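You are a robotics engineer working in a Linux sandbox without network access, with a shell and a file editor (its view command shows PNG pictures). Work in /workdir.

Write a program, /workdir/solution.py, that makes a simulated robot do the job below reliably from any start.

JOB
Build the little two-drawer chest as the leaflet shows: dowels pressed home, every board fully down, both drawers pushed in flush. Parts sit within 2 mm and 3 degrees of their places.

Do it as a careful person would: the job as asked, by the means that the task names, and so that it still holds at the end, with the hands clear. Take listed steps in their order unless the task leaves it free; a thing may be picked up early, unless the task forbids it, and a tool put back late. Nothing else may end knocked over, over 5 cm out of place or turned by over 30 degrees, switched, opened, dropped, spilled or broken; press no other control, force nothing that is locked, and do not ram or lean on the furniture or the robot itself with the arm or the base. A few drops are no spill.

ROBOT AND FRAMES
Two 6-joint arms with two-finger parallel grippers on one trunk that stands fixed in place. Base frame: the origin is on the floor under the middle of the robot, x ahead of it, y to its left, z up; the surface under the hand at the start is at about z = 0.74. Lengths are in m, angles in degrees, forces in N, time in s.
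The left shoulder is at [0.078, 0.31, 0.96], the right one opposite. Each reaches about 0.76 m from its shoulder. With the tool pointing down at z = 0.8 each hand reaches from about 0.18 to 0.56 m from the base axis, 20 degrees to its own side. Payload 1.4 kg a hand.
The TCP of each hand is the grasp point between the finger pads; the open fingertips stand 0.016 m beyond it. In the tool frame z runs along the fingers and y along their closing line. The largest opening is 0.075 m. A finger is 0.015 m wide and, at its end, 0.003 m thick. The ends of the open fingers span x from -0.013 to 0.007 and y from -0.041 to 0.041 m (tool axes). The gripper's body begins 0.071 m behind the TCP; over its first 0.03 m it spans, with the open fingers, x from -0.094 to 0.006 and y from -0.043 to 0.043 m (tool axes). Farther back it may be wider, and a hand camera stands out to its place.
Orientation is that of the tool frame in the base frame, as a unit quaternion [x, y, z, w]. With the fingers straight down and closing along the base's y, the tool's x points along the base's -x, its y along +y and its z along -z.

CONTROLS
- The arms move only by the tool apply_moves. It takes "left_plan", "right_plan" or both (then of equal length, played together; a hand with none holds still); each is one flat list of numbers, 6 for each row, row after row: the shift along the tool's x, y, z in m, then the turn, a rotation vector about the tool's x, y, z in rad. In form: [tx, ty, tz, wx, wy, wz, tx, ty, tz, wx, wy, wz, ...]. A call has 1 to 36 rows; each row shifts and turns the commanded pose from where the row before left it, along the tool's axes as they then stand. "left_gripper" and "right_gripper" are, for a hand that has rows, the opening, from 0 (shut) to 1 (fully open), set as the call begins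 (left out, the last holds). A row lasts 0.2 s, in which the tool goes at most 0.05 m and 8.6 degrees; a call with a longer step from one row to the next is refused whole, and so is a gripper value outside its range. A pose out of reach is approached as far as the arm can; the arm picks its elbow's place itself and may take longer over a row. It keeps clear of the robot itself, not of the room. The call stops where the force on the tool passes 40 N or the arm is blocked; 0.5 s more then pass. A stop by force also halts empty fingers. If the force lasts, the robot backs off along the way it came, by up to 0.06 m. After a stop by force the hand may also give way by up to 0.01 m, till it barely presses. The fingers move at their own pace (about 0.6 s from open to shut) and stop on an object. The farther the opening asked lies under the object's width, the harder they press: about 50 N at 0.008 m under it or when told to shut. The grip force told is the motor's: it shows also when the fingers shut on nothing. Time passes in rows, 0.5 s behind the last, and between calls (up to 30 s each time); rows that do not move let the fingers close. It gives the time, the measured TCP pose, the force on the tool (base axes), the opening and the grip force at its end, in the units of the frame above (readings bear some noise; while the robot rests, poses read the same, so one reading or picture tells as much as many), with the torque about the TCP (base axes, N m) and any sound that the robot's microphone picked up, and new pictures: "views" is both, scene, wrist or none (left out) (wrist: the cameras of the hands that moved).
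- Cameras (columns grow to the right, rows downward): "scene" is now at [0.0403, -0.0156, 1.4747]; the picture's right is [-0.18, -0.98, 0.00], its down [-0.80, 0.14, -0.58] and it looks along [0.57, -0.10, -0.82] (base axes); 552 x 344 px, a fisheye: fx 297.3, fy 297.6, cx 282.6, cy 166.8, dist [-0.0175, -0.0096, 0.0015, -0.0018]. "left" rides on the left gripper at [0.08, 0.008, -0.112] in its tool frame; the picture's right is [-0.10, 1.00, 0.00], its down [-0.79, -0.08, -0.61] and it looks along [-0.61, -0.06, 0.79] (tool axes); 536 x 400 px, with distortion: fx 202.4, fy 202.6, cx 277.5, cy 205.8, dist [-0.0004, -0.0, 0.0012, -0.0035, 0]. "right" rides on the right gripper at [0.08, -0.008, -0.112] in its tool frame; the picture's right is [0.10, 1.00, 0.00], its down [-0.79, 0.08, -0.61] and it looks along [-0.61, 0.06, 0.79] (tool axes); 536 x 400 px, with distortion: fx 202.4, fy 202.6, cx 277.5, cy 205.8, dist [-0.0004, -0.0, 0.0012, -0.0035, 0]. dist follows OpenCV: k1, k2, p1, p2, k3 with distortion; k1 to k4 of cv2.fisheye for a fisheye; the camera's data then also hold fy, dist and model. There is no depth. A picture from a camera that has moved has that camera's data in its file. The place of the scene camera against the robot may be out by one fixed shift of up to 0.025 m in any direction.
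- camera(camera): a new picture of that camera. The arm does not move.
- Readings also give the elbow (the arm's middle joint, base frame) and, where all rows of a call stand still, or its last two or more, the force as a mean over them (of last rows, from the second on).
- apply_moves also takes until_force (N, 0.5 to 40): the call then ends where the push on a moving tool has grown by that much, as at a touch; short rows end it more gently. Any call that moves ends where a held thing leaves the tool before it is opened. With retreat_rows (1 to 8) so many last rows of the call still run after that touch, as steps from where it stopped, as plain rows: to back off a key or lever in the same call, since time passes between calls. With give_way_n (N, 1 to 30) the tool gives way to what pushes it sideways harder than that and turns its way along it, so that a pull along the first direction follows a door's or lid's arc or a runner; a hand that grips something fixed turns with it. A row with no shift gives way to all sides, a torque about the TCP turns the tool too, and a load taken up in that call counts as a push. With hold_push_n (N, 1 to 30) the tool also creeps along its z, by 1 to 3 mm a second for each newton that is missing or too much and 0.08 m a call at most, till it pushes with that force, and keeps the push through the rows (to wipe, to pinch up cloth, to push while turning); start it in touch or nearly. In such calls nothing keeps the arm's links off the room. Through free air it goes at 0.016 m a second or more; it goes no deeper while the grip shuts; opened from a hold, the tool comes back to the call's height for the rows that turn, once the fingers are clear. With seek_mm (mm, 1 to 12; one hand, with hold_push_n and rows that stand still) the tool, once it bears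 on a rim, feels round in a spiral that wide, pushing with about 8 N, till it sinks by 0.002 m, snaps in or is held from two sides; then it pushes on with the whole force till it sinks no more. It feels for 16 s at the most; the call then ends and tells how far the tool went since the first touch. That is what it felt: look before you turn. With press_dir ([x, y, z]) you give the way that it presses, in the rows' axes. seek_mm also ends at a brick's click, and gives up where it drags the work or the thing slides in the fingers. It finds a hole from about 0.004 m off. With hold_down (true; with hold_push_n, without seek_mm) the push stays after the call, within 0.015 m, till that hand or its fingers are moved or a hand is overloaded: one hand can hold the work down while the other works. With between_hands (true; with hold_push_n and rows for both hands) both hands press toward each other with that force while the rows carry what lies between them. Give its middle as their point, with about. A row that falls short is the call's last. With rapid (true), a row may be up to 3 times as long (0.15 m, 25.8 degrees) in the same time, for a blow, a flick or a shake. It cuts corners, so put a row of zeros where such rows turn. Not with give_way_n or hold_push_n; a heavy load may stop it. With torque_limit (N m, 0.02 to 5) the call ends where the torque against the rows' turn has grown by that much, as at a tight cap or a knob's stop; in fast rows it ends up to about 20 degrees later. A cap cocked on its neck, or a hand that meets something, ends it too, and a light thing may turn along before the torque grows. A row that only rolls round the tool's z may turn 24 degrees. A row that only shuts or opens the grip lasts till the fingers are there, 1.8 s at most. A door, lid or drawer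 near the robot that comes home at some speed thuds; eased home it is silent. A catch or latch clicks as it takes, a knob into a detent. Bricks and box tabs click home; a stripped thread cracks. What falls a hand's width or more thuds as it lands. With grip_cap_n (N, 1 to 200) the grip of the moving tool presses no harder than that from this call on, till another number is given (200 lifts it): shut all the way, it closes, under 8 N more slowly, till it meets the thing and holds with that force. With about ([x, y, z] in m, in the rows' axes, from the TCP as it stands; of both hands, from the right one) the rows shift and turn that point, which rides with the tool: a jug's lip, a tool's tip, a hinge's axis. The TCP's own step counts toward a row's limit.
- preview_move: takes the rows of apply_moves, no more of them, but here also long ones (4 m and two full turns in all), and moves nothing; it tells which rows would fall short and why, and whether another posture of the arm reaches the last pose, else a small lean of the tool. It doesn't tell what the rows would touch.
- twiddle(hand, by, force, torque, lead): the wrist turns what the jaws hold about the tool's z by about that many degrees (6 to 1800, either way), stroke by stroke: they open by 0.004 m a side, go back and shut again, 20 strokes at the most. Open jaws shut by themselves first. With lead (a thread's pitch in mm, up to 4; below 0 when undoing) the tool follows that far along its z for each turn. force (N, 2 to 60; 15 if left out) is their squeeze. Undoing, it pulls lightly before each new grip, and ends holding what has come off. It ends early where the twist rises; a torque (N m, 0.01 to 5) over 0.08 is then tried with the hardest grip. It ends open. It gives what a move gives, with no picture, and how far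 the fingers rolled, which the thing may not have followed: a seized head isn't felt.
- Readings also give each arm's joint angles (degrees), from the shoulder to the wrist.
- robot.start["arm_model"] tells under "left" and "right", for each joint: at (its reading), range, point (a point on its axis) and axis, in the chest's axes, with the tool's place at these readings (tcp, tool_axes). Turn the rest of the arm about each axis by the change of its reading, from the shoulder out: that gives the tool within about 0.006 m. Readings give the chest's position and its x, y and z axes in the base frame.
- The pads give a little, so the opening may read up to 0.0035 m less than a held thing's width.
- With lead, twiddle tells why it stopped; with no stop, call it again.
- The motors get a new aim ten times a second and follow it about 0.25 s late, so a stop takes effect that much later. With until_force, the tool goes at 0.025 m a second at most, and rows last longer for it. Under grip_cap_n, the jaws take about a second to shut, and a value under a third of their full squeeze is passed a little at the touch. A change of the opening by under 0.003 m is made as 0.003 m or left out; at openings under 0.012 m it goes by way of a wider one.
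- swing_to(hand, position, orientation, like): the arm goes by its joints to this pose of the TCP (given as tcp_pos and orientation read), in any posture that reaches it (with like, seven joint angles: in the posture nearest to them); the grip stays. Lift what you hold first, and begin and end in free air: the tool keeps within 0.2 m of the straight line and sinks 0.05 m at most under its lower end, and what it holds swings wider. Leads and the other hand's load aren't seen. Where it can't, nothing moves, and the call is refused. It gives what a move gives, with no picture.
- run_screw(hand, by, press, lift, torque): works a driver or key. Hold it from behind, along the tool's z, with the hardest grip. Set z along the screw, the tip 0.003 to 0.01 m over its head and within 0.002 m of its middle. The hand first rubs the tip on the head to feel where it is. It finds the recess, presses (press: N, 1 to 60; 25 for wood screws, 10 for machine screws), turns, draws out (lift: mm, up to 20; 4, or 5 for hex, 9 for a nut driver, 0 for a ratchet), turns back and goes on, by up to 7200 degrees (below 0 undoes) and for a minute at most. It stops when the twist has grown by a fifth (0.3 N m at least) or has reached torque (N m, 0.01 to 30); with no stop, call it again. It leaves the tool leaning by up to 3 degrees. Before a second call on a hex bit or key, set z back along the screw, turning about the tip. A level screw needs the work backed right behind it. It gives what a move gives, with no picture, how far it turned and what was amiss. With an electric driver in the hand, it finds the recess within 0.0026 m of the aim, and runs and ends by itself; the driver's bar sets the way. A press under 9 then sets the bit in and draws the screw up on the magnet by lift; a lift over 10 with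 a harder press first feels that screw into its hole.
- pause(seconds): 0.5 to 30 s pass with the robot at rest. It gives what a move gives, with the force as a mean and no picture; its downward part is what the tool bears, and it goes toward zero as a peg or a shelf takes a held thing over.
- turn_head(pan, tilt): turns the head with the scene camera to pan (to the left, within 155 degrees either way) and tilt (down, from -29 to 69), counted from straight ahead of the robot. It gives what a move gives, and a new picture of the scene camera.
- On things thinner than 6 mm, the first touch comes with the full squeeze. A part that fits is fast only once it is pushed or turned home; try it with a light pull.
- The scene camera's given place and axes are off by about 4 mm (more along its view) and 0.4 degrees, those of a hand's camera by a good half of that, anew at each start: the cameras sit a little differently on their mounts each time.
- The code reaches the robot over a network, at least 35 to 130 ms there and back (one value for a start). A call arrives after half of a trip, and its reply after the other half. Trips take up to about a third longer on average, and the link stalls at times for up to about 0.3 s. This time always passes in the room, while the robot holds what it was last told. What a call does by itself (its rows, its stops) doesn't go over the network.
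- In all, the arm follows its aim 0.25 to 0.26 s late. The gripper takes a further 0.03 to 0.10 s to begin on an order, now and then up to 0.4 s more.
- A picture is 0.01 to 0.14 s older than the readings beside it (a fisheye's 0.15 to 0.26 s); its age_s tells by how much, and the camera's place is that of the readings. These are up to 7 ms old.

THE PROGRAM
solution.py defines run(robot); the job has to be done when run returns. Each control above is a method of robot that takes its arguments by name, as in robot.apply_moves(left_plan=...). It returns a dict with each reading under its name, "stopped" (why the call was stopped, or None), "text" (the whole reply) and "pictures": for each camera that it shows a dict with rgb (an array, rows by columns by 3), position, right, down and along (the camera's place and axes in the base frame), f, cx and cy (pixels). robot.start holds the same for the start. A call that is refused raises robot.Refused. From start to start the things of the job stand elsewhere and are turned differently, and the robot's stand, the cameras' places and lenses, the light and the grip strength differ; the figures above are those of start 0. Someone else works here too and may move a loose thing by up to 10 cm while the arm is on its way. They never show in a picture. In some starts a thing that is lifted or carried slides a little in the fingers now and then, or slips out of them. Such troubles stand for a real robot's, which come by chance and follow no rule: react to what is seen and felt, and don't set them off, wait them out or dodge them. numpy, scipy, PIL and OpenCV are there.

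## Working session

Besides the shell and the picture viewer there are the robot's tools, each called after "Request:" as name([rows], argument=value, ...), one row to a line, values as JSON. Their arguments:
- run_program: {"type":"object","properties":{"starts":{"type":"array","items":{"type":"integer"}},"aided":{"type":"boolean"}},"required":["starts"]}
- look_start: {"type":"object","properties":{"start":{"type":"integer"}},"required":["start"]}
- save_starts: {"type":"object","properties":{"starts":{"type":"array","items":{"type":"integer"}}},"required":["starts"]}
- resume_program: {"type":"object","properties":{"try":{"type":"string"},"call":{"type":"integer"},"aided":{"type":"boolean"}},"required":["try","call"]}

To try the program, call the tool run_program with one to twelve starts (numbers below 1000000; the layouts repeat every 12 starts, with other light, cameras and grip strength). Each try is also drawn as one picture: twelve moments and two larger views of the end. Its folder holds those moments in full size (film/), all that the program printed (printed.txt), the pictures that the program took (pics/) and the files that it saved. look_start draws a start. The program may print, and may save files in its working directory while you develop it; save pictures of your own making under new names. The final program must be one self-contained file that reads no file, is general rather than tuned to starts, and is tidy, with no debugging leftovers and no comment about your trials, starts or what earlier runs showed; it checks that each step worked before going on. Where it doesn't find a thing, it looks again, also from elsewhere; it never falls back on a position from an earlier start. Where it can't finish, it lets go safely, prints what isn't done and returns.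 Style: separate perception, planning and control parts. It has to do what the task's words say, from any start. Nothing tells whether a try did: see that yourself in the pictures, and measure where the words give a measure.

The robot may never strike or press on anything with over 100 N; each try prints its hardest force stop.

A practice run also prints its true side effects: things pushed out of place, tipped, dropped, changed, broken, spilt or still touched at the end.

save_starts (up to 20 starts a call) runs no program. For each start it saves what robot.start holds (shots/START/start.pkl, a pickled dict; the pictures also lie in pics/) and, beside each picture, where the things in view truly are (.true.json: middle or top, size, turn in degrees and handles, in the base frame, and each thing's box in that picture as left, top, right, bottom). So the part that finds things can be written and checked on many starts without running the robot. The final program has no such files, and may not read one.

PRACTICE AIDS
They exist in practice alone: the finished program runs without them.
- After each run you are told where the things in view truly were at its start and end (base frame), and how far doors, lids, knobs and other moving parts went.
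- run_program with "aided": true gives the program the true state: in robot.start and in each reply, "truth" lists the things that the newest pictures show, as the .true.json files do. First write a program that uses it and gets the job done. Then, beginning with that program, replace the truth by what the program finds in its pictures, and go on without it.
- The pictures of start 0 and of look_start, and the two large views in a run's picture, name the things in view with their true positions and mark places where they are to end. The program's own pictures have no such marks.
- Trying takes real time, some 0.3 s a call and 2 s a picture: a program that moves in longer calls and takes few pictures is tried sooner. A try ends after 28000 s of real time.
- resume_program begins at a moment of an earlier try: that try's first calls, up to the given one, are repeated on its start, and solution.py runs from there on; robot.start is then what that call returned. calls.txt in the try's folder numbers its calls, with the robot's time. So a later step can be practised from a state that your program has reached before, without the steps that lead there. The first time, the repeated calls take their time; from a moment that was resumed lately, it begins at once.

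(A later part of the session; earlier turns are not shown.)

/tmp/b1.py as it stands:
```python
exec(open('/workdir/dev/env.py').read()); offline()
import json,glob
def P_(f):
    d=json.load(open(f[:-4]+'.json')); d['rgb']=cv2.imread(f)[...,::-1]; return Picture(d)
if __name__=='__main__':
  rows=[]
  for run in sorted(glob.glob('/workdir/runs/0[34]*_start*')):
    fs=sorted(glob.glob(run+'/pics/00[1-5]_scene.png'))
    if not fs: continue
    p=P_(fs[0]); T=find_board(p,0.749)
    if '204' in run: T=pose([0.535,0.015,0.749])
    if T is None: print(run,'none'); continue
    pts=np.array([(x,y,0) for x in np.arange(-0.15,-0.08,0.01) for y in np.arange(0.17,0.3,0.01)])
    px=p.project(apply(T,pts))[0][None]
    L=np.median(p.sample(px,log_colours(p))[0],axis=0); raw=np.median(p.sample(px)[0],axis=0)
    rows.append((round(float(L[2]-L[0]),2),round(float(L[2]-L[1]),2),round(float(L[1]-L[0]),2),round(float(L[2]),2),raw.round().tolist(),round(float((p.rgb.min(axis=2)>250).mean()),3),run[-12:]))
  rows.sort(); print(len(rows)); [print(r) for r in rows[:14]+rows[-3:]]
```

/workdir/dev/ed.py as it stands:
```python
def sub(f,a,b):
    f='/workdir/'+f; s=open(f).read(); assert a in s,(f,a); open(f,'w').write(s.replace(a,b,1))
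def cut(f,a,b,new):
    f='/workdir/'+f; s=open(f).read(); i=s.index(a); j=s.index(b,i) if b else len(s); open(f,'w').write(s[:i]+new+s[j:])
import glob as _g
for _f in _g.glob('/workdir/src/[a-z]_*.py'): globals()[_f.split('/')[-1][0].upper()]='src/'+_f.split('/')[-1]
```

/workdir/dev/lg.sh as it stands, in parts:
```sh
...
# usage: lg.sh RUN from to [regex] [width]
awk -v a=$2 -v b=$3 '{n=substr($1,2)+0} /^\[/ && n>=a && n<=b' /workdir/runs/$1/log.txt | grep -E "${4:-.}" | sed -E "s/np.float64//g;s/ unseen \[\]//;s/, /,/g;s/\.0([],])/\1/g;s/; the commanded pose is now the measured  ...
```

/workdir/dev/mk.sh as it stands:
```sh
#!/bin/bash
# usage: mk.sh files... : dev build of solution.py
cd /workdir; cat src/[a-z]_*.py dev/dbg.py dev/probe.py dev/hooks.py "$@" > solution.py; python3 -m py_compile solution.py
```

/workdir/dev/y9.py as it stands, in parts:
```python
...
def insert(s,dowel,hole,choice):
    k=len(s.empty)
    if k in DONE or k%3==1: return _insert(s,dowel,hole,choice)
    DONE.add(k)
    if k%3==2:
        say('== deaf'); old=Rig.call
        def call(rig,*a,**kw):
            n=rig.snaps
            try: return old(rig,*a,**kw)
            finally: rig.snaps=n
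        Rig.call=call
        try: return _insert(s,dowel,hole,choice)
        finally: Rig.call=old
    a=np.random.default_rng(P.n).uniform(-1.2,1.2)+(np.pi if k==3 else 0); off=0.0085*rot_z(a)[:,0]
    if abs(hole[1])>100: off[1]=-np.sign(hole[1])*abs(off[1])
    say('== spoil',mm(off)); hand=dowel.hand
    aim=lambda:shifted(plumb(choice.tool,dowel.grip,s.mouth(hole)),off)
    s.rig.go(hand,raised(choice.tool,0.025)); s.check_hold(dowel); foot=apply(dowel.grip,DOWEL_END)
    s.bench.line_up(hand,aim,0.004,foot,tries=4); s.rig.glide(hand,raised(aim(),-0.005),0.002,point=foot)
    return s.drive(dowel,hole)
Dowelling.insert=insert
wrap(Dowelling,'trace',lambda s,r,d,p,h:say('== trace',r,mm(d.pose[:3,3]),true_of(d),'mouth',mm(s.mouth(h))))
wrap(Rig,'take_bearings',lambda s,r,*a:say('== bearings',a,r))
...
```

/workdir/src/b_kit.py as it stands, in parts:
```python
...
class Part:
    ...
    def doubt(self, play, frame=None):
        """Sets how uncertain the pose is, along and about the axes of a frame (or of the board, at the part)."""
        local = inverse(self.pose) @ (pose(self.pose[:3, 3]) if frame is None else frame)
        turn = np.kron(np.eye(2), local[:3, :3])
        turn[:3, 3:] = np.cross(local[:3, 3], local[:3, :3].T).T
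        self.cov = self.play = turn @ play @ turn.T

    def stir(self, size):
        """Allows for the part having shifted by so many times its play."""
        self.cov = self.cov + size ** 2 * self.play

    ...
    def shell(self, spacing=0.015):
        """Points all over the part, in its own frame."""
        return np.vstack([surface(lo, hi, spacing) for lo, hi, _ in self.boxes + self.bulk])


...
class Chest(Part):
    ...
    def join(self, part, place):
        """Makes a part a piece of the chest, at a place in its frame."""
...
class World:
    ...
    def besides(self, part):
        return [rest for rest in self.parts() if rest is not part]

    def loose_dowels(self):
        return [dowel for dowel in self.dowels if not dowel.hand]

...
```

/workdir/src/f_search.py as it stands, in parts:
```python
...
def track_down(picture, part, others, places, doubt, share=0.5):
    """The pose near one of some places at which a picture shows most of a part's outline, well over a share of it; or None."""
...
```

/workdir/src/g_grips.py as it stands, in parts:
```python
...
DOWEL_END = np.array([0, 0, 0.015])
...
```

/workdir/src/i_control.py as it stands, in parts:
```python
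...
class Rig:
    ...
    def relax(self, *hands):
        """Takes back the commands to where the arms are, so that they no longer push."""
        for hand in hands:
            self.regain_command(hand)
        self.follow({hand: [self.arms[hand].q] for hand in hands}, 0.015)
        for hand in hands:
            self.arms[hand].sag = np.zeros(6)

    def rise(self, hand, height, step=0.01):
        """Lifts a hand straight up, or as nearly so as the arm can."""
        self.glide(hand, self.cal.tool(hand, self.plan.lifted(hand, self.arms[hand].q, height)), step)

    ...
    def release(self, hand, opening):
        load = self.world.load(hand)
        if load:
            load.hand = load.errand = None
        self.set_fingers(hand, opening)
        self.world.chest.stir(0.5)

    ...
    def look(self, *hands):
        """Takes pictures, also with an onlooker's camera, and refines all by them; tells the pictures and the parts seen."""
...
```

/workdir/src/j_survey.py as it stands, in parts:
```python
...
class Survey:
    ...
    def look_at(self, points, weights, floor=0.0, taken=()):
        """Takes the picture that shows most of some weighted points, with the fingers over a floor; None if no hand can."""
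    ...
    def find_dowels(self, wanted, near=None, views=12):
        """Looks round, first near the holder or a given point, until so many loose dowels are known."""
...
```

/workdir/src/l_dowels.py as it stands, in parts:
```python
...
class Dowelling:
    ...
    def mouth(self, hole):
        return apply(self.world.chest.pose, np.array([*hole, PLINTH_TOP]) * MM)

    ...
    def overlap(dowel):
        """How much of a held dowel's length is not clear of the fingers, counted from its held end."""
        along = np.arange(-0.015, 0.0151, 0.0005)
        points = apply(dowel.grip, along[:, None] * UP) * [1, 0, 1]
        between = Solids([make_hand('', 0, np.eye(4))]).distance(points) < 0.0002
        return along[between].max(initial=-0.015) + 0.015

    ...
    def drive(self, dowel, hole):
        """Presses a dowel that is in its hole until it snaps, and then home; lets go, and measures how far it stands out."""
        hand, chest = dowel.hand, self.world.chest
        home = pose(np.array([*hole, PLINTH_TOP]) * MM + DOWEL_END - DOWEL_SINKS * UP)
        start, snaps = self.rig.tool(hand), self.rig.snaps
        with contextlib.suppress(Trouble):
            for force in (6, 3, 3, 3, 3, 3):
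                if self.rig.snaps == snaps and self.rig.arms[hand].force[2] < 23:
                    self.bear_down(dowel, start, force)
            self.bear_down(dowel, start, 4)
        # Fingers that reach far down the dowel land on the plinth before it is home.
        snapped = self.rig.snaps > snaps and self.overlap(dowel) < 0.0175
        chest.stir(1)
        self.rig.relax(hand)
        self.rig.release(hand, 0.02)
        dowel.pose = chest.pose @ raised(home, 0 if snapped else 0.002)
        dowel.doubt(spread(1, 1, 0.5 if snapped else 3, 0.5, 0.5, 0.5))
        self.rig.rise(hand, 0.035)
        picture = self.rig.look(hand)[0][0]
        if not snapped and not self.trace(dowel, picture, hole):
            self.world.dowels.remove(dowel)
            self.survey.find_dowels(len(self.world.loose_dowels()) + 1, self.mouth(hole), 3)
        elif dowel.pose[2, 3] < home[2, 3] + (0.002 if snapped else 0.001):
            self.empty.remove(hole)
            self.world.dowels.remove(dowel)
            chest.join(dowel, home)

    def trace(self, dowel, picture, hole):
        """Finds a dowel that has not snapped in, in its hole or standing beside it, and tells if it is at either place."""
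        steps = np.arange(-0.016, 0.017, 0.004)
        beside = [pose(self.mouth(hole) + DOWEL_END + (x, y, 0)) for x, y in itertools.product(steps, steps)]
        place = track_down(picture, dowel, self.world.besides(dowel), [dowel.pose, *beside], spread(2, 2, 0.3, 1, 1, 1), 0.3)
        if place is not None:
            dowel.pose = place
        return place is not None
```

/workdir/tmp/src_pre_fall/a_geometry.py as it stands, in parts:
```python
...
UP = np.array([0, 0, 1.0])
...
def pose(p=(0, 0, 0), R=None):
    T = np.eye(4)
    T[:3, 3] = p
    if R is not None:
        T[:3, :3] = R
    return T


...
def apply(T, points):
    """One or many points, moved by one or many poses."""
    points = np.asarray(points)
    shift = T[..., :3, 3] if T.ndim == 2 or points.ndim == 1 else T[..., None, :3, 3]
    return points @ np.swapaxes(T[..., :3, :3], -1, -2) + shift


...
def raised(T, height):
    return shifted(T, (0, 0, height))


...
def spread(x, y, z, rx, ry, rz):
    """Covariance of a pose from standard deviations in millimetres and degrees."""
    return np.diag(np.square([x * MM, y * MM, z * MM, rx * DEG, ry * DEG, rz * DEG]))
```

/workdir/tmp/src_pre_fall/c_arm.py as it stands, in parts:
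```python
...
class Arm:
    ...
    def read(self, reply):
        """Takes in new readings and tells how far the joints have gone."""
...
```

```bash
cd /workdir; for s in 210 211 214 216; do echo "--- $s"; grep -E "== (deaf|spoil|trace|bearings|join|drive|pick)|TROUBLE" runs/049_start$s/log.txt | sed -E "s/np.float64//g;s/, /,/g;s/\.0([],])/\1/g" | cut -c1-170 | head -48; done
```

```text
--- 210
[4 12s] == bearings ('left',0.72) True
[16 41s] == bearings ('right',0.72) True
[61 125s] == pick [269.4,-211.5,-4.4] [272.4,-208.6,-5] right -1.0 True known 6 empty 6
[88 172s] == pick [-92.6,29.5,44.1] [-92.1,29.8,44] left -0.2 False known 6 empty 6
[120 233s] == spoil [5.6,6.4,0]
[130 252s] == drive ('right',[-1.1,0,16.8],[0.18,0,0.98],14.0) (-42,-127.5)
[137 265s] == trace True [54.9,-118.8,32.2] ([56.2,-118.1,32],-22,180) mouth [42.9,-127.9,17.2]
[137 265s] == pick [54.9,-118.8,32.2] [56.2,-118.1,32] right 0.0 False known 6 empty 6
[169 318s] == drive ('right',[-0,-0,14.9],[0.21,0,0.98],16.0) (-42,-127.5)
[176 331s] == join dowel ([-42.3,-127.3,21.2],[-0,0,-0.1]) ([44.5,-127.5,21],-77,180) ([84.8,-0.4,0.4],[0.1,0,0]) ([85.1,-0,8],0,0)
[176 331s] == pick [170.8,-57,4.1] [171.1,-56.1,4] right -0.8 True known 5 empty 5
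[200 378s] == pick [-131.1,-60.5,44.1] [-129.9,-61.6,44] right -0.2 False known 5 empty 5
[232 435s] == deaf
[255 475s] == drive ('left',[1.4,0.2,16.1],[0.21,0.01,0.98],15.0) (30,127.5)
[266 500s] == trace True [107.4,132,32.4] ([115.6,128.1,21],-74,179) mouth [115.4,126.9,17.5]
[266 500s] == pick [107.4,132,32.4] [115.6,128.1,21] left 0.0 False known 5 empty 5
[269 511s] == pick [120,126.6,21.6] [115.6,128.1,21] left -0.6 False known 5 empty 5
[286 533s] TROUBLE the left fingers have missed their hold
[289 537s] == pick [-7.9,-108.2,4.4] [-6.3,-107.3,4] right -2.4 True known 4 empty 5
[309 578s] == pick [-109.7,-60.6,44.5] [-107.9,-60.8,44] right -0.2 False known 4 empty 5
[420 755s] TROUBLE the dowel has not found its hole
[505 885s] TROUBLE the dowel has not found its hole
[518 918s] == pick [-131.4,57,43.3] [-132,56.4,44] left -0.2 False known 3 empty 5
[528 933s] TROUBLE stopped in row 8 (left hand): the held thing left the tool; the commanded pose is now the measured one
[532 937s] == pick [41.8,-147.8,4.2] [42.2,-147.6,4] right -1.3 True known 2 empty 5
[600 1062s] == drive ('left',[2.3,0.1,19.7],[0.2,0,0.98],11.0) (30,127.5)
[609 1082s] == trace True [38.9,163.1,32.4] ([44.4,162.6,20],110,112) mouth [40.2,151.3,17.4]
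[620 1113s] == pick [-136.9,32.3,43.4] [-15,-27.5,4] left -0.2 False known 4 empty 5
[669 1209s] == drive ('right',[0.5,0,18],[0.21,0,0.98],13.0) (30,-127.5)
[676 1223s] == join dowel ([30.3,-127.4,21.2],[-0.1,0,0]) ([125.2,-88.7,21],-9,178) ([53.4,20.2,0.6],[0,-0.1,19.1]) ([54.3,20.9,8],20,0)
[676 1223s] == pick [44,161.4,22] [44.4,162.6,20] left -0.8 True known 3 empty 4
[688 1251s] TROUBLE the left fingers have missed their hold
[726 1356s] TROUBLE no loose dowel can be taken
[765 1474s] TROUBLE no loose dowel can be taken
[805 1589s] TROUBLE no loose dowel can be taken
[852 1708s] == pick [121.6,-221.1,3.8] [57,-113.1,21] right -0.2 False known 3 empty 4
[864 1738s] TROUBLE no loose dowel can be taken
[903 1852s] TROUBLE no loose dowel can be taken
[944 1979s] == pick [-27.9,-195,16.3] [-84.6,-127,4] right -0.6 False known 3 empty 4
[957 2016s] TROUBLE no loose dowel can be taken
[997 2129s] TROUBLE no loose dowel can be taken
[1041 2273s] TROUBLE no loose dowel can be taken
[1081 2396s] TROUBLE no loose dowel can be taken
[1120 2515s] TROUBLE no loose dowel can be taken
[1158 2627s] TROUBLE no loose dowel can be taken
[1196 2739s] TROUBLE no loose dowel can be taken
[1229 2833s] TROUBLE no loose dowel can be taken
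[1269 2960s] TROUBLE no loose dowel can be taken
--- 211
[4 10s] == bearings ('left',0.72) True
[16 40s] == bearings ('right',0.72) True
[104 236s] == pick [172.1,-174.8,4] [173,-174,4] left -0.8 True known 6 empty 6
[121 268s] == pick [-130.2,30.8,44.3] [-130,30,44] left -0.2 False known 6 empty 6
[154 325s] == spoil [8.3,1.7,0]
[160 338s] == drive ('right',[-1,-0,17.9],[0.17,-0,0.99],13.0) (-42,-127.5)
[169 360s] == trace True [52.9,-126.4,32.4] ([54,-126,32],238,0) mouth [42.8,-128,17.2]
[169 360s] == pick [52.9,-126.4,32.4] [54,-126,32] left 0.0 False known 6 empty 6
[188 401s] == drive ('left',[0.5,0.1,15.6],[0.19,0.01,0.98],15.5) (-42,0)
[195 414s] == join dowel ([-41.9,0,21.1],[0,0.2,0]) ([43,0,21],261,2) ([85,-0.3,0],[0.1,-0,0]) ([85,0,8],0,0)
[195 414s] == pick [-4.4,-112,4.2] [-4,-112,4] left -1.2 True known 5 empty 5
[214 453s] == pick [-113.4,-98.5,44.3] [-113,-99,44] left -0.2 False known 5 empty 5
[246 511s] == deaf
[262 541s] == drive ('right',[-0.4,0.1,17.4],[0.16,0,0.99],13.5) (-42,-127.5)
[272 563s] == trace True [45.5,-128.1,20.9] ([46,-128,21],140,1) mouth [45.6,-128.2,17.1]
[272 563s] == join dowel ([-42.1,-127.5,20.8],[0,-0,0]) ([46,-128,21],140,1) ([86.2,-0.2,0.1],[0,0,0.6]) ([86,0,8],1,0)
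[295 605s] == pick [-92.5,-209.5,4] [-92,-210,4] left -1.4 True known 4 empty 4
[310 637s] == pick [-112.9,-88.9,44.1] [-113,-89,44] right -0.3 False known 4 empty 4
[351 719s] == drive ('left',[0.7,0.2,16.5],[0.23,0.01,0.97],14.5) (30,0)
[359 736s] == join dowel ([29.4,0.1,21],[-0.2,0,0]) ([116,1,21],255,1) ([86.4,0.3,0.1],[0,0,0.6]) ([86,0,8],1,0)
[359 736s] == pick [-73.4,-201,3.8] [-52,-159,4] left -2.8 True known 3 empty 3
[368 752s] TROUBLE the left fingers have missed their hold
[373 760s] == pick [-69,-197.9,3.7] [-68,-198,4] left -2.7 True known 3 empty 3
[392 796s] == pick [-107.5,-88.2,44.1] [-107,-89,44] right -0.2 False known 3 empty 3
[421 859s] == spoil [-6.1,-5.9,0]
[426 872s] == drive ('left',[-0.8,0,16.1],[0.19,0,0.98],15.0) (-42,127.5)
[433 887s] == trace True [43,120.3,32.1] ([43,120,32],47,0) mouth [43.2,127,17.1]
[433 887s] == pick [43,120.3,32.1] [43,120,32] left 0.0 False known 3 empty 3
[460 935s] == drive ('left',[-0.8,0.2,18.1],[0.22,0.01,0.98],13.0) (-42,127.5)
[467 949s] == join dowel ([-42.1,127.8,20.7],[-0.1,-0.1,0]) ([43,127,21],-52,0) ([86.5,0,0.2],[0,0.2,0.5]) ([87,0,8],1,0)
[527 1054s] == pick [-70,-158.3,3.8] [46,-128,21] right -2.6 True known 2 empty 2
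[543 1088s] == pick [-118.8,-59.9,44.1] [-119,-60,44] right -0.2 False known 2 empty 2
[583 1159s] == deaf
[591 1179s] == drive ('left',[-0.3,0.1,17.2],[0.32,0.01,0.95],13.5) (30,127.5)
[599 1198s] == trace True [115.1,128.3,21.4] ([115,128,21],-28,1) mouth [115.6,128.3,17.3]
[599 1198s] == join dowel ([29.5,127.4,21],[-0,0,0.1]) ([115,128,21],-28,1) ([86.4,0.6,0.4],[-0,-0,0.4]) ([87,0,8],1,0)
[599 1198s] TROUBLE no loose dowel can be taken
[612 1243s] == pick [269.5,-49.1,-3] [273,-51,-5] left -2.1 True known 1 empty 1
[614 1247s] == pick [230.4,21.7,-3.1] [231,19,-5] left -1.1 True known 1 empty 1
[642 1290s] == pick [-120.7,-65,44.1] [-120,-66,44] right -0.2 False known 1 empty 1
[688 1382s] == drive ('left',[1,0,17.7],[0.32,0.01,0.95],13.0) (30,-127.5)
[697 1404s] == join dowel ([30.6,-128,21.1],[0.1,0.1,-0]) ([119,-127,21],-46,178) ([86.8,0.2,0.2],[0.1,0.1,0.6]) ([87,0,8],1,0)
--- 214
[4 12s] == bearings ('left',0.72) True
[16 41s] == bearings ('right',0.72) True
[59 122s] == pick [-60.3,-178,17.8] [278.5,-88.9,-5] right 0.0 False known 6 empty 6
[67 138s] == spoil [8.3,1.7,0]
[83 161s] == drive ('right',[-1.2,-0.2,16.5],[0.19,-0.01,0.98],14.5) (-42,-127.5)
[92 181s] == trace True [58.5,-126.3,31.9] ([57.8,-126,32],-60,0) mouth [43,-127.8,16.9]
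[92 181s] == pick [58.5,-126.3,31.9] [57.8,-126,32] right 0.0 False known 6 empty 6
[115 222s] == drive ('right',[-0.2,-0.1,14.5],[0.2,-0,0.98],16.5) (-42,-127.5)
[122 235s] == join dowel ([-42,-127.3,21],[0,-0,-0]) ([41.8,-127.7,21],225,0) ([85.1,-0,0.2],[0.1,-0,0.1]) ([85,-0.5,8],0,0)
[122 235s] == pick [57.8,-243.3,3.8] [55.8,-243,4] right -0.3 False known 4 empty 5
[155 294s] == deaf
[164 314s] == drive ('left',[0.4,-0.1,15.6],[0.22,-0,0.97],15.5) (30,127.5)
[175 340s] == trace True [106.4,131.8,32.1] ([117.2,127,21],126,179) mouth [115.6,127.4,17]
[175 340s] == pick [106.4,131.8,32.1] [117.2,127,21] left 0.0 False known 4 empty 5
[178 349s] == pick [-1.5,-229.6,4.2] [278.5,-88.9,-5] right -0.5 False known 4 empty 5
[225 437s] TROUBLE stopped in row 4 (left hand): the force on the tool passed its limit at 40 N (the readings are from after the stop); the commanded pose is now the meas
[241 466s] == drive ('left',[1.2,-0,16.8],[0.21,-0,0.98],14.0) (-42,127.5)
[249 482s] == join dowel ([-42.1,127.4,20.8],[0,0,0]) ([60.2,128,21],120,180) ([92.6,-2.3,0.1],[-0,0,-3.9]) ([93,-2.6,8],-4,0)
[249 482s] == pick [113.9,127.6,21.2] [132.1,121.7,21] left -0.6 False known 3 empty 4
[252 490s] == pick [139.5,121,21.5] [132.1,121.7,21] left -0.4 True known 3 empty 4
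[274 524s] == pick [-109.4,-59.6,43.8] [-103.8,-44.2,44] left -0.2 False known 3 empty 4
[290 544s] TROUBLE the left fingers have missed their hold
[307 594s] == pick [-102.4,-45.9,44.2] [71.8,-124.3,38] left -0.2 False known 3 empty 4
[320 647s] TROUBLE the chest is nowhere to be seen
[328 669s] TROUBLE the chest is nowhere to be seen
[340 704s] TROUBLE the chest is nowhere to be seen
[350 730s] TROUBLE the chest is nowhere to be seen
[358 754s] TROUBLE the chest is nowhere to be seen
[368 781s] TROUBLE the chest is nowhere to be seen
[378 806s] TROUBLE the chest is nowhere to be seen
[388 834s] TROUBLE the chest is nowhere to be seen
[399 868s] TROUBLE the chest is nowhere to be seen
[409 893s] TROUBLE the chest is nowhere to be seen
[417 912s] TROUBLE the chest is nowhere to be seen
[425 938s] TROUBLE the chest is nowhere to be seen
[435 962s] TROUBLE the chest is nowhere to be seen
[443 985s] TROUBLE the chest is nowhere to be seen
[453 1012s] TROUBLE the chest is nowhere to be seen
[463 1040s] TROUBLE the chest is nowhere to be seen
[473 1069s] TROUBLE the chest is nowhere to be seen
[481 1090s] TROUBLE the chest is nowhere to be seen
[492 1123s] TROUBLE the chest is nowhere to be seen
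[502 1150s] TROUBLE the chest is nowhere to be seen
[512 1176s] TROUBLE the chest is nowhere to be seen
[520 1200s] TROUBLE the chest is nowhere to be seen
[530 1227s] TROUBLE the chest is nowhere to be seen
--- 216
[4 11s] == bearings ('left',0.72) True
[16 40s] == bearings ('right',0.72) True
[64 129s] == pick [137.2,-202,3.7] [136,-202,4] right -2.6 False known 6 empty 6
[104 204s] == spoil [5.8,-6.2,0]
[112 219s] == drive ('left',[-1.2,-0.1,19.7],[0.17,-0,0.99],11.0) (-42,127.5)
[121 238s] == trace True [55.2,118.7,32] ([56,118,32],102,180) mouth [43,127.5,17]
[121 238s] == pick [55.2,118.7,32] [56,118,32] left 0.0 False known 6 empty 6
[145 275s] == drive ('left',[-1.1,-0,16.1],[0.18,-0,0.98],15.0) (-42,127.5)
[152 288s] == join dowel ([-42.3,127.3,21],[-0,-0.2,0]) ([44,127,21],107,179) ([85.1,0,0.5],[-0.3,-0,-0]) ([85,-1,8],0,0)
[152 288s] == pick [170.8,-202.1,3.9] [0,-149,4] right -0.8 True known 5 empty 5
[177 330s] == pick [-110.1,-89.7,44.2] [-110,-90,44] left -0.2 False known 5 empty 5
[211 395s] == deaf
[219 414s] == drive ('right',[-0.1,-0.1,18.3],[0.22,-0,0.98],12.5) (-42,-127.5)
[228 432s] == trace True [35.2,-134.8,32.4] ([43,-128,21],244,179) mouth [43,-127.7,17.3]
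[228 432s] == pick [35.2,-134.8,32.4] [43,-128,21] right 0.0 False known 5 empty 5
[231 442s] == pick [45.3,-118.5,21.7] [43,-128,21] right -0.2 False known 5 empty 5
[238 451s] TROUBLE the right fingers have missed their hold
[245 463s] == pick [43.7,-132.6,21.7] [43,-128,21] right -0.2 False known 5 empty 5
[260 500s] TROUBLE the chest is nowhere to be seen
[268 522s] TROUBLE the chest is nowhere to be seen
[276 545s] TROUBLE the chest is nowhere to be seen
[286 578s] TROUBLE the chest is nowhere to be seen
[295 603s] TROUBLE the chest is nowhere to be seen
[304 627s] TROUBLE the chest is nowhere to be seen
[313 650s] TROUBLE the chest is nowhere to be seen
[322 673s] TROUBLE the chest is nowhere to be seen
[331 702s] TROUBLE the chest is nowhere to be seen
[341 739s] TROUBLE the chest is nowhere to be seen
[351 766s] TROUBLE the chest is nowhere to be seen
[359 788s] TROUBLE the chest is nowhere to be seen
[367 812s] TROUBLE the chest is nowhere to be seen
[375 834s] TROUBLE the chest is nowhere to be seen
[385 867s] TROUBLE the chest is nowhere to be seen
[395 901s] TROUBLE the chest is nowhere to be seen
[404 926s] TROUBLE the chest is nowhere to be seen
[412 951s] TROUBLE the chest is nowhere to be seen
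[420 975s] TROUBLE the chest is nowhere to be seen
[427 999s] TROUBLE stopped in row 10 (right hand): the held thing left the tool; the commanded pose is now the measured one
[440 1033s] TROUBLE the chest is nowhere to be seen
[449 1063s] TROUBLE the chest is nowhere to be seen
[458 1090s] TROUBLE the chest is nowhere to be seen
[467 1116s] TROUBLE the chest is nowhere to be seen
```

```bash
cd /workdir; cat > /tmp/e.py <<'EOF'
exec(open('dev/ed.py').read())
cut(L,'''        # Fingers that reach far down''',None,'''        # Fingers that reach far down the dowel land on the plinth before it is home.
        snapped = self.rig.snaps > snaps
        sure = snapped and self.overlap(dowel) < 0.0175
        chest.stir(1)
        self.rig.relax(hand)
        self.rig.release(hand, 0.02)
        dowel.pose = chest.pose @ raised(home, 0 if sure else 0.002)
        dowel.doubt(spread(1, 1, 0.5 if sure else 3, 0.5, 0.5, 0.5))
        self.rig.rise(hand, 0.035)
        picture = self.rig.look(hand)[0][0]
        if not snapped and not self.trace(dowel, hole, picture):
            self.world.dowels.remove(dowel)
            self.survey.find_dowels(len(self.world.loose_dowels()) + 1, self.mouth(hole), 3)
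        elif dowel.pose[2, 3] < home[2, 3] + (0.002 if sure else 0.0012):
            self.empty.remove(hole)
            self.world.dowels.remove(dowel)
            chest.join(dowel, home)

    def trace(self, dowel, hole, picture):
        """Finds a dowel that has not snapped in, in its hole or standing beside it, and tells if it is at either place.

        From one side the two can look alike, so a picture from another side decides.
        """
        def find(view, places):
            return track_down(view, dowel, self.world.besides(dowel), places, spread(2, 2, 0.3, 1, 1, 1), 0.3)

        steps = np.arange(-0.016, 0.017, 0.004)
        beside = find(picture, [pose(self.mouth(hole) + DOWEL_END + (x, y, 0)) for x, y in itertools.product(steps, steps)])
        points = apply(dowel.pose, dowel.shell()) + 0.012 * UP
        picture = self.survey.look_at(points, np.ones(len(points)), 0.06, [picture]) or picture
        place = find(picture, [dowel.pose] if beside is None else [dowel.pose, beside])
        if place is not None:
            dowel.pose = place
        return place is not None
''')
EOF
python3 /tmp/e.py; sed -i 's/lambda s,r,d,p,h:say/lambda s,r,d,h,p:say/; s/k%3==1: return/False: return/; s/if k%3==2:/if k!=5:/' dev/y9.py
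sed -i "s/^def run(robot).*/def run(robot): stages(robot,[lambda j:(j.draw_board_near(DOWEL_DISTANCE),j.persist(j.dowelling.advance,lambda:len(j.dowelling.empty)<4,2,14))])/" dev/y9.py; cat dev/y9.py | head -12;  dev/mk.sh dev/y9.py; awk 'length>130' src/*.py
```

```text
_insert=Dowelling.insert; DONE=set()
def insert(s,dowel,hole,choice):
    k=len(s.empty)
    if k in DONE or False: return _insert(s,dowel,hole,choice)
    DONE.add(k)
    if k!=5:
        say('== deaf'); old=Rig.call
        def call(rig,*a,**kw):
            n=rig.snaps
            try: return old(rig,*a,**kw)
            finally: rig.snaps=n
        Rig.call=call
```

Request:
run_program(starts=[222,226,228], aided=true)

```text
start 222: the program ran to its end; ended at 492 s after 253 calls; force stops 0; side effects: dc dowel5 is still touched; picture: runs/050_start222/film.png
truly, at the start (base frame, m): chest plinth middle [0.588, -0.048, 0.757], turned -92.0 degrees; chest side middle [0.512, 0.234, 0.791], turned -92.0 degrees; chest partition middle [0.503, 0.14, 0.791], turned -92.0 degrees; chest side middle [0.511, 0.187, 0.791], turned -92.0 degrees; hardboard back middle [0.514, 0.277, 0.786], turned -2.0 degrees; chest top middle [0.403, -0.041, 0.794], turned -92.0 degrees; trinket drawer middle [0.401, -0.335, 0.785], turned -156.0 degrees; trinket drawer middle [0.58, -0.328, 0.785], turned -92.0 degrees; fluted dowel middle [0.42, -0.194, 0.753], turned 112.0 degrees; fluted dowel middle [0.537, -0.196, 0.753], turned 50.0 degrees; fluted dowel middle [0.682, -0.267, 0.75], turned -33.0 degrees; purple t-shirt middle [0.529, 0.457, 0.773], its own corners (two of the hem, then the upper outer ends) [[0.551, 0.401, 0.741], [0.504, 0.451, 0.741], [0.54, 0.563, 0.744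], [0.565, 0.485, 0.741]], the middle of its top edge [0.559, 0.47, 0.802], 18% lying open; blue work board middle [0.503, -0.045, 0.757], turned -92.0 degrees
truly, at the end (base frame, m): chest plinth middle [0.496, -0.048, 0.757], turned -92.0 degrees; chest side middle [0.421, 0.234, 0.791], turned -92.0 degrees; chest partition middle [0.411, 0.14, 0.791], turned -92.0 degrees; chest side middle [0.42, 0.187, 0.791], turned -92.0 degrees; hardboard back middle [0.423, 0.277, 0.786], turned -2.0 degrees; chest top middle [0.311, -0.041, 0.794], turned -92.0 degrees; trinket drawer middle [0.309, -0.334, 0.785], turned -156.0 degrees; trinket drawer middle [0.488, -0.328, 0.785], turned -92.0 degrees; fluted dowel middle [0.459, 0.081, 0.77], turned 81.0 degrees; fluted dowel middle [0.407, -0.067, 0.753], turned -50.0 degrees; fluted dowel middle [0.531, 0.078, 0.77], turned -135.0 degrees; fluted dowel middle [0.582, -0.109, 0.791], turned -111.0 degrees; blue work board middle [0.411, -0.045, 0.757], turned -92.0 degrees; chest leaflet middle [0.851, -0.092, 0.873], turned -96.0 degrees; purple t-shirt middle [0.529, 0.457, 0.773], its own corners (two of the hem, then the upper outer ends) [[0.551, 0.401, 0.741], [0.504, 0.451, 0.741], [0.54, 0.563, 0.744], [0.565, 0.485, 0.741]], the middle of its top edge [0.559, 0.47, 0.802], 18% lying open
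FAILED <function run.<locals>.<lambda> at 0x7f17dfc53060> ~~~~^^^^^^^^^^^^^^^^^^^^^^^^^^^^^^^^^^^^^^^^^^^^^^^^^^^^^^^^^^
  File "solution.py", line 3444, in persist
    raise Trouble('the step makes no headway')
<run_path>.Trouble: the step makes no headway

calls 253 t 492.3 cpu 28

start 226: the program ran to its end; ended at 485 s after 250 calls; force stops 0; side effects: none; picture: runs/050_start226/film.png
truly, at the start (base frame, m): chest plinth middle [0.585, -0.05, 0.757], turned -90.0 degrees; chest side middle [0.5, 0.229, 0.791], turned -90.0 degrees; chest partition middle [0.493, 0.135, 0.791], turned -90.0 degrees; chest side middle [0.5, 0.182, 0.791], turned -90.0 degrees; hardboard back middle [0.5, 0.272, 0.786], turned 0.0 degrees; chest top middle [0.4, -0.05, 0.794], turned -90.0 degrees; trinket drawer middle [0.397, -0.354, 0.785], turned -157.0 degrees; trinket drawer middle [0.687, -0.346, 0.785], turned -104.0 degrees; fluted dowel middle [0.416, -0.201, 0.753], turned -71.0 degrees; fluted dowel middle [0.44, -0.228, 0.767], turned -90.0 degrees; fluted dowel middle [0.498, -0.277, 0.753], turned -57.0 degrees; fluted dowel middle [0.557, -0.292, 0.753], turned -79.0 degrees; fluted dowel middle [0.707, -0.133, 0.744], turned -21.0 degrees; purple t-shirt middle [0.529, 0.457, 0.773], its own corners (two of the hem, then the upper outer ends) [[0.551, 0.401, 0.741], [0.504, 0.451, 0.741], [0.54, 0.563, 0.744], [0.565, 0.485, 0.741]], the middle of its top edge [0.559, 0.47, 0.802], 18% lying open; blue work board middle [0.5, -0.05, 0.757], turned -90.0 degrees; folded teal t-shirt middle [0.51, -0.583, 0.771], turned -89.0 degrees
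truly, at the end (base frame, m): chest plinth middle [0.505, -0.049, 0.757], turned -90.0 degrees; chest side middle [0.418, 0.23, 0.791], turned -90.0 degrees; chest partition middle [0.412, 0.136, 0.791], turned -90.0 degrees; chest side middle [0.419, 0.183, 0.791], turned -90.0 degrees; hardboard back middle [0.418, 0.273, 0.786], turned 0.0 degrees; chest top middle [0.32, -0.05, 0.794], turned -90.0 degrees; trinket drawer middle [0.319, -0.354, 0.785], turned -157.0 degrees; trinket drawer middle [0.62, -0.342, 0.784], turned -107.0 degrees; fluted dowel middle [0.338, -0.203, 0.753], turned -71.0 degrees; fluted dowel middle [0.463, -0.177, 0.77], turned -150.0 degrees; fluted dowel middle [0.462, 0.078, 0.77], turned 147.0 degrees; fluted dowel middle [0.534, 0.079, 0.77], turned 73.0 degrees; fluted dowel middle [0.707, -0.133, 0.744], turned -21.0 degrees; blue work board middle [0.42, -0.049, 0.757], turned -90.0 degrees; folded teal t-shirt middle [0.51, -0.583, 0.771], turned -89.0 degrees; folded teal t-shirt middle [0.518, -0.578, 0.75], turned -91.0 degrees
<lambda> 250 485; calls 250 t 485.3 cpu 27

start 228: the program ran to its end; ended at 585 s after 295 calls; force stops 0; side effects: dc dowel5 is still touched; picture: runs/050_start228/film.png
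truly, at the start (base frame, m): chest plinth middle [0.62, 0.015, 0.757], turned -90.0 degrees; chest side middle [0.535, 0.294, 0.791], turned -90.0 degrees; chest partition middle [0.528, 0.2, 0.791], turned -90.0 degrees; chest side middle [0.535, 0.247, 0.791], turned -90.0 degrees; hardboard back middle [0.535, 0.337, 0.786], turned 0.0 degrees; chest top middle [0.435, 0.015, 0.794], turned -90.0 degrees; trinket drawer middle [0.451, -0.265, 0.785], turned -90.0 degrees; trinket drawer middle [0.623, -0.265, 0.785], turned -90.0 degrees; fluted dowel middle [0.51, -0.143, 0.753], turned 88.0 degrees; fluted dowel middle [0.46, -0.189, 0.753], turned 73.0 degrees; fluted dowel middle [0.709, -0.187, 0.753], turned 15.0 degrees; fluted dowel middle [0.67, -0.186, 0.753], turned -4.0 degrees; fluted dowel middle [0.737, -0.126, 0.744], turned 5.0 degrees; fluted dowel middle [0.534, -0.136, 0.753], turned 57.0 degrees; blue work board middle [0.535, 0.015, 0.757], turned -90.0 degrees; purple t-shirt middle [0.579, 0.557, 0.773], its own corners (two of the hem, then the upper outer ends) [[0.601, 0.501, 0.741], [0.554, 0.551, 0.741], [0.59, 0.663, 0.744], [0.615, 0.585, 0.741]], the middle of its top edge [0.609, 0.57, 0.802], 18% lying open
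truly, at the end (base frame, m): chest plinth middle [0.504, 0.015, 0.757], turned -90.0 degrees; chest side middle [0.417, 0.293, 0.791], turned -89.0 degrees; chest partition middle [0.411, 0.199, 0.791], turned -90.0 degrees; chest side middle [0.417, 0.246, 0.791], turned -90.0 degrees; hardboard back middle [0.416, 0.336, 0.786], turned 0.0 degrees; chest top middle [0.319, 0.013, 0.794], turned -90.0 degrees; trinket drawer middle [0.337, -0.267, 0.785], turned -89.0 degrees; trinket drawer middle [0.509, -0.265, 0.785], turned -89.0 degrees; fluted dowel middle [0.394, -0.145, 0.753], turned 90.0 degrees; fluted dowel middle [0.533, 0.142, 0.77], turned 68.0 degrees; fluted dowel middle [0.461, 0.142, 0.77], turned -17.0 degrees; fluted dowel middle [0.307, -0.081, 0.832], turned 28.0 degrees; blue work board middle [0.419, 0.014, 0.757], turned -90.0 degrees; purple t-shirt middle [0.579, 0.557, 0.773], its own corners (two of the hem, then the upper outer ends) [[0.601, 0.501, 0.741], [0.554, 0.551, 0.741], [0.59, 0.663, 0.744], [0.615, 0.585, 0.741]], the middle of its top edge [0.609, 0.57, 0.802], 18% lying open
FAILED <function run.<locals>.<lambda> at 0x7fc627767060> ~~~~^^^^^^^^^^^^^^^^^^^^^^^^^^^^^^^^^^^^^^^^^^^^^^^^^^^^^^^^^^
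  File "solution.py", line 3444, in persist
    raise Trouble('the step makes no headway')
<run_path>.Trouble: the step makes no headway

calls 295 t 585.0 cpu 36
```

```bash
cd /workdir; for s in 222 226 228; do echo "--- $s"; grep -E "== (deaf|spoil|trace|join|drive)|TROUBLE" runs/*_start$s/log.txt | sed -E "s/np.float64//g;s/, /,/g;s/\.0([],])/\1/g" | cut -c1-150 | head -24; done
```

```text
--- 222
[106 223s] == deaf
[115 243s] == drive ('left',[-0,0.1,17.7],[0.2,0,0.98],13.0) (30,127.5)
[129 278s] == trace True [115.5,127.6,21.2] ([115.6,127.1,21],-44,2) mouth [114.8,127.7,17.1]
[129 278s] == join dowel ([30.7,127.4,21.2],[0.7,0.7,0]) ([115.6,127.1,21],-44,2) ([84.7,0.2,0.2],[-0,0.1,-0]) ([85.1,-0,8],0,0)
[185 372s] == spoil [6.6,-5.3,0]
[192 387s] == drive ('left',[-0.3,0,18.3],[0.17,0,0.98],12.5) (-42,127.5)
[201 406s] == trace True [50.2,122.6,32] ([50.8,121.8,32],161,0) mouth [43.2,127.8,17.3]
[224 442s] == drive ('left',[-1.6,-0.1,15.9],[0.35,0.01,0.94],15.0) (-42,127.5)
[231 459s] == join dowel ([-42.6,127.6,20.7],[0,-0.2,0.1]) ([43.6,127.6,21],173,3) ([85.2,0.4,0.3],[-0,0,-0.2]) ([85.1,-0,8],0,0)
[253 492s] TROUBLE the step makes no headway
--- 226
[71 147s] == deaf
[79 164s] == drive ('right',[-0.2,-0.1,17.5],[0.19,-0,0.98],13.5) (-42,-127.5)
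[91 188s] == trace True [42.4,-127.7,21.1] ([43,-128,21],-60,1) mouth [42.4,-127.6,17.2]
[91 188s] == join dowel ([-42,-127.6,20.9],[0,0.3,-0.2]) ([43,-128,21],-60,1) ([84.3,-0.1,0.3],[0,-0.1,0]) ([85,0,8],0,0)
[126 250s] == spoil [3.2,-7.9,0]
[144 280s] == drive ('left',[-1.1,0.2,18.5],[0.22,0.01,0.97],12.5) (30,127.5)
[156 313s] == trace True [123.3,115.8,32.3] ([123,117,32],168,180) mouth [114.9,127.1,17.4]
[188 362s] == drive ('left',[-0.1,0.1,16.3],[0.2,0.01,0.98],14.5) (30,127.5)
[195 378s] == join dowel ([29.7,127.9,21],[-0.3,-0.1,0]) ([114,128,21],163,179) ([85,-0.1,0.2],[0,-0.1,0.1]) ([85,0,8],0,0)
[229 438s] == deaf
[238 457s] == drive ('left',[1.5,0.1,16.1],[0.21,0.01,0.98],15.0) (-42,127.5)
[250 485s] == trace True [43.2,127.6,21.2] ([42,127,21],237,179) mouth [43,127.6,17.1]
[250 485s] == join dowel ([-41.8,127.6,21.1],[0.1,0.1,-0]) ([42,127,21],237,179) ([84.8,-0,0.2],[-0,-0.1,-0.1]) ([85,0,8],0,0)
--- 228
[116 229s] == deaf
[124 249s] == drive ('left',[2.3,0.2,14.5],[0.19,-0,0.98],16.5) (-42,127.5)
[136 277s] == trace True [43.6,128.3,21.2] ([42,128,21],74,179) mouth [43.2,128.1,17.2]
[136 277s] == join dowel ([-41.6,127.7,21],[0.2,0.1,0.1]) ([42,128,21],74,179) ([84.9,0.5,0.2],[-0,0.1,-0.1]) ([85,0,8],0,0)
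[199 397s] == spoil [7.8,-3.4,0]
[210 417s] == drive ('left',[-0.4,-0.1,19.3],[0.17,-0,0.99],11.5) (30,127.5)
[222 447s] == trace True [127.2,123.6,32] ([125,124,32],180,180) mouth [115.5,127.5,17.1]
[249 490s] == drive ('left',[1.8,-0.1,15.9],[0.18,-0.01,0.98],15.0) (30,127.5)
[256 504s] == join dowel ([29.7,127.3,21],[0,0.1,0]) ([114,128,21],158,179) ([85.2,0.3,0.5],[-0.1,-0.1,-0.2]) ([85,1,8],0,0)
[295 585s] TROUBLE the step makes no headway
```

```bash
cd /workdir; cat /tmp/b2.py; for s in 203 205; do grep -n "TROUBLE" runs/047_start$s/log.txt | cut -c1-150; done; grep -E "== (misfit|push_down)|TROUBLE the (top|left)" runs/047_start203/log.txt | grep -A12 -m1 "misfit top" | cut -c1-190; grep -E "== (misfit|push_down)|TROUBLE the (top|left)" runs/047_start205/log.txt | grep -A12 -m1 "misfit left" | cut -c1-190
```

```text
__name__='x'; exec(open('/tmp/b1.py').read())
import types
def truth_of(run):
    try:
        L=pickle.load(open(run+'/log.pkl','rb')); T=[t for c in L[:4] for t in c[2].get('truth',[])]
        pl=[t for t in T if 'plinth' in t['name']][0]; B=pose([*pl['centre'][:2],0.749],rot_z((pl['yaw']+90)*DEG))@pose((-0.085,0,0))
        return B,{tuple(t['centre']):t for t in T if 'drawer' in t['name']}.values()
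    except Exception: return None,None
def alter(p,gain,cast):
    lin=(p.rgb/255)**2.2*gain*np.array([1+cast,1,1-cast]); p.rgb=(255*np.clip(lin,0,1)**(1/2.2)).round().astype(np.float32)
def test(run,gain=1,cast=0):
    B,ds=truth_of(run); fs=sorted(glob.glob(run+'/pics/00[1-5]_scene.png'))
    if B is None or not fs: return
    f=fs[0]; d=json.load(open(f[:-4]+'.json')); d['rgb']=cv2.imread(f)[...,::-1]
    if gain!=1 or cast: p=Picture(d); alter(p,gain,cast); d['rgb']=p.rgb
    w=World(); sv=Survey(types.SimpleNamespace(world=w,cal=None,plan=None,call=lambda *a,**k:{'pictures':{'scene':d}}))
    try: p,board=sv.scene()
    except Trouble as e: return run[-12:],'FAIL'
    sv.add_drawers(p); err=[min([np.linalg.norm(apply(x.pose,(0.0495,0,0))[:2]-apply(inverse(B),t['centre'])[:2])/MM for x in w.drawers]+[999]) for t in ds]
    tr=p.outline.trust
    return run[-12:],np.round((board-B)[:2,3]/MM).tolist(),round(float(heading(board)-heading(B))/DEG,1),np.round(err).tolist()
runs=sorted(glob.glob('/workdir/runs/04[0267]_start*'))
if len(sys.argv)>1:
    g,c=map(float,sys.argv[1:3]); runs=runs[int(sys.argv[3])::int(sys.argv[4])]
else: g,c=1,0
for run in runs:
    r=test(run,g,c)
    if r and (r[1]=='FAIL' or max(r[3])>12 or abs(r[2])>2.5 or np.abs(r[1]).max()>27 or '204' in run): print(g,c,r,flush=True)
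print('done',g,c,len(runs))
294:[415 831s] TROUBLE no loose dowel can be taken
334:[486 964s] TROUBLE the right fingers have missed their hold
358:[526 1040s] TROUBLE the right fingers have missed their hold
661:[920 1822s] TROUBLE the top is not fully down
82:[108 213s] TROUBLE stopped in row 8 (left hand): the held thing left the tool; the commanded pose is now the measured one
416:[639 1191s] TROUBLE the right fingers hold something thinner than a dowel
612:[887 1660s] TROUBLE the left side is not fully down
[884 1730s] == misfit top 1.7 ([0.6, 0.2, 92.7], [0.1, -0.5, -0.2]) ([86.0, 0.0, 113.0], -1.0, 0) chest ([85.5, 0.3, 0.2], [-0.0, 0.0, -0.0]) ([85.0, 0.0, 8.0], -1.0, 0)
[886 1734s] == misfit top 1.8 ([0.7, 0.3, 93.3], [-0.0, -0.4, -0.1]) ([86.0, 0.0, 113.0], -1.0, 0) chest ([85.4, 0.3, 0.2], [-0.1, -0.1, -0.2]) ([85.0, 0.0, 8.0], -1.0, 0)
[886 1734s] == push_down [79.4, -109.1, 108.7] 25
[896 1760s] == misfit top 1.7 ([0.9, 0.2, 92.6], [0.2, -0.4, 0.2]) ([86.0, -1.0, 113.0], -1.0, 0) chest ([85.0, -0.2, 0.2], [-0.1, -0.2, -0.1]) ([85.0, -1.0, 8.0], -1.0, 0)
[896 1760s] == push_down [79.4, 110.1, 108.0] 25
[906 1786s] == misfit top 1.8 ([0.7, -0.3, 92.9], [0.2, -0.4, 0.1]) ([86.0, 0.0, 113.0], -1.0, 0) chest ([85.3, -0.3, -0.2], [-0.1, -0.2, -0.2]) ([85.0, 0.0, 8.0], -1.0, 0)
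[906 1786s] == push_down [79.7, 109.6, 107.7] 25
[918 1815s] == misfit top 2.0 ([0.4, -0.2, 93.0], [0.1, -0.6, 0.1]) ([86.0, -1.0, 113.0], -1.0, 0) chest ([87.0, 0.2, -0.2], [-0.2, -0.2, 0.1]) ([85.0, 0.0, 8.0], -1.0, 0)
[920 1822s] == misfit top 2.2 ([0.2, -0.3, 93.5], [0.1, -0.5, 0.0]) ([86.0, -1.0, 113.0], -1.0, 0) chest ([86.3, -0.0, -0.3], [-0.2, -0.1, -0.1]) ([85.0, 0.0, 8.0], -1.0, 0)
[920 1822s] TROUBLE the top is not fully down
[967 1910s] == misfit top 1.6 ([0.7, 0.1, 92.9], [0.1, -0.3, -0.1]) ([86.0, 0.0, 113.0], -1.0, 0) chest ([86.0, 0.2, -0.3], [-0.0, -0.2, 0.0]) ([85.0, 0.0, 8.0], -1.0, 0)
[876 1631s] == misfit left side inf ([-0.3, 127.4, 30.4], [0.1, 7.2, -0.3]) ([90.0, 127.0, 72.0], 0.0, 7) chest ([85.0, 0.1, 0.1], [-0.1, -0.2, -0.1]) ([85.0, 0.0, 8.0], 0.0, 0)
[879 1642s] == misfit left side inf ([-0.2, 127.5, 30.4], [-0.0, 7.4, -0.3]) ([90.0, 127.0, 72.0], 0.0, 7) chest ([85.0, 0.2, 0.1], [-0.1, -0.2, -0.0]) ([85.0, 0.0, 8.0], 0.0, 0)
[881 1647s] == misfit left side inf ([-0.5, 127.2, 30.5], [0.2, 7.3, -0.2]) ([90.0, 127.0, 72.0], 0.0, 7) chest ([84.8, 0.2, 0.1], [-0.0, -0.2, -0.1]) ([85.0, 0.0, 8.0], 0.0, 0)
[883 1650s] == misfit left side inf ([-0.4, 127.1, 30.4], [0.2, 7.4, -0.2]) ([90.0, 127.0, 72.0], 0.0, 7) chest ([84.8, 0.2, 0.1], [0.0, -0.2, -0.0]) ([85.0, 0.0, 8.0], 0.0, 0)
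[885 1654s] == misfit left side inf ([-0.4, 127.1, 30.4], [0.2, 7.3, -0.3]) ([90.0, 127.0, 72.0], 0.0, 7) chest ([84.8, 0.1, 0.1], [0.0, -0.2, -0.1]) ([85.0, 0.0, 8.0], 0.0, 0)
[887 1660s] == misfit left side inf ([-0.3, 127.6, 30.2], [-0.1, 7.5, 0.0]) ([90.0, 127.0, 72.0], 0.0, 7) chest ([85.0, 0.3, 0.2], [0.0, -0.2, 0.0]) ([85.0, 0.0, 8.0], 0.0, 0)
[887 1660s] TROUBLE the left side is not fully down
[919 1717s] == misfit left side 0.5 ([0.4, 128.8, 17.3], [0.0, -0.2, -0.1]) ([85.0, 128.0, 59.0], 0.0, 0) chest ([85.1, -0.2, 0.1], [-0.0, -0.2, -0.0]) ([85.0, 0.0, 8.0], 0.0, 0)
[964 1810s] == misfit back 0.2 ([56.7, 0.0, 17.0], [-0.6, 0.8, -89.9]) ([142.0, -1.0, 54.0], 0.0, 0) chest ([85.4, 0.7, 0.1], [-0.1, -0.3, 0.1]) ([85.0, 0.0, 8.0], 0.0, 0)
[1005 1889s] == misfit top 0.7 ([0.3, 0.1, 92.1], [0.2, 0.2, -0.1]) ([85.0, 1.0, 112.0], 0.0, 0) chest ([85.1, 0.3, -0.1], [-0.1, -0.2, 0.0]) ([85.0, 0.0, 8.0], 0.0, 0)
```

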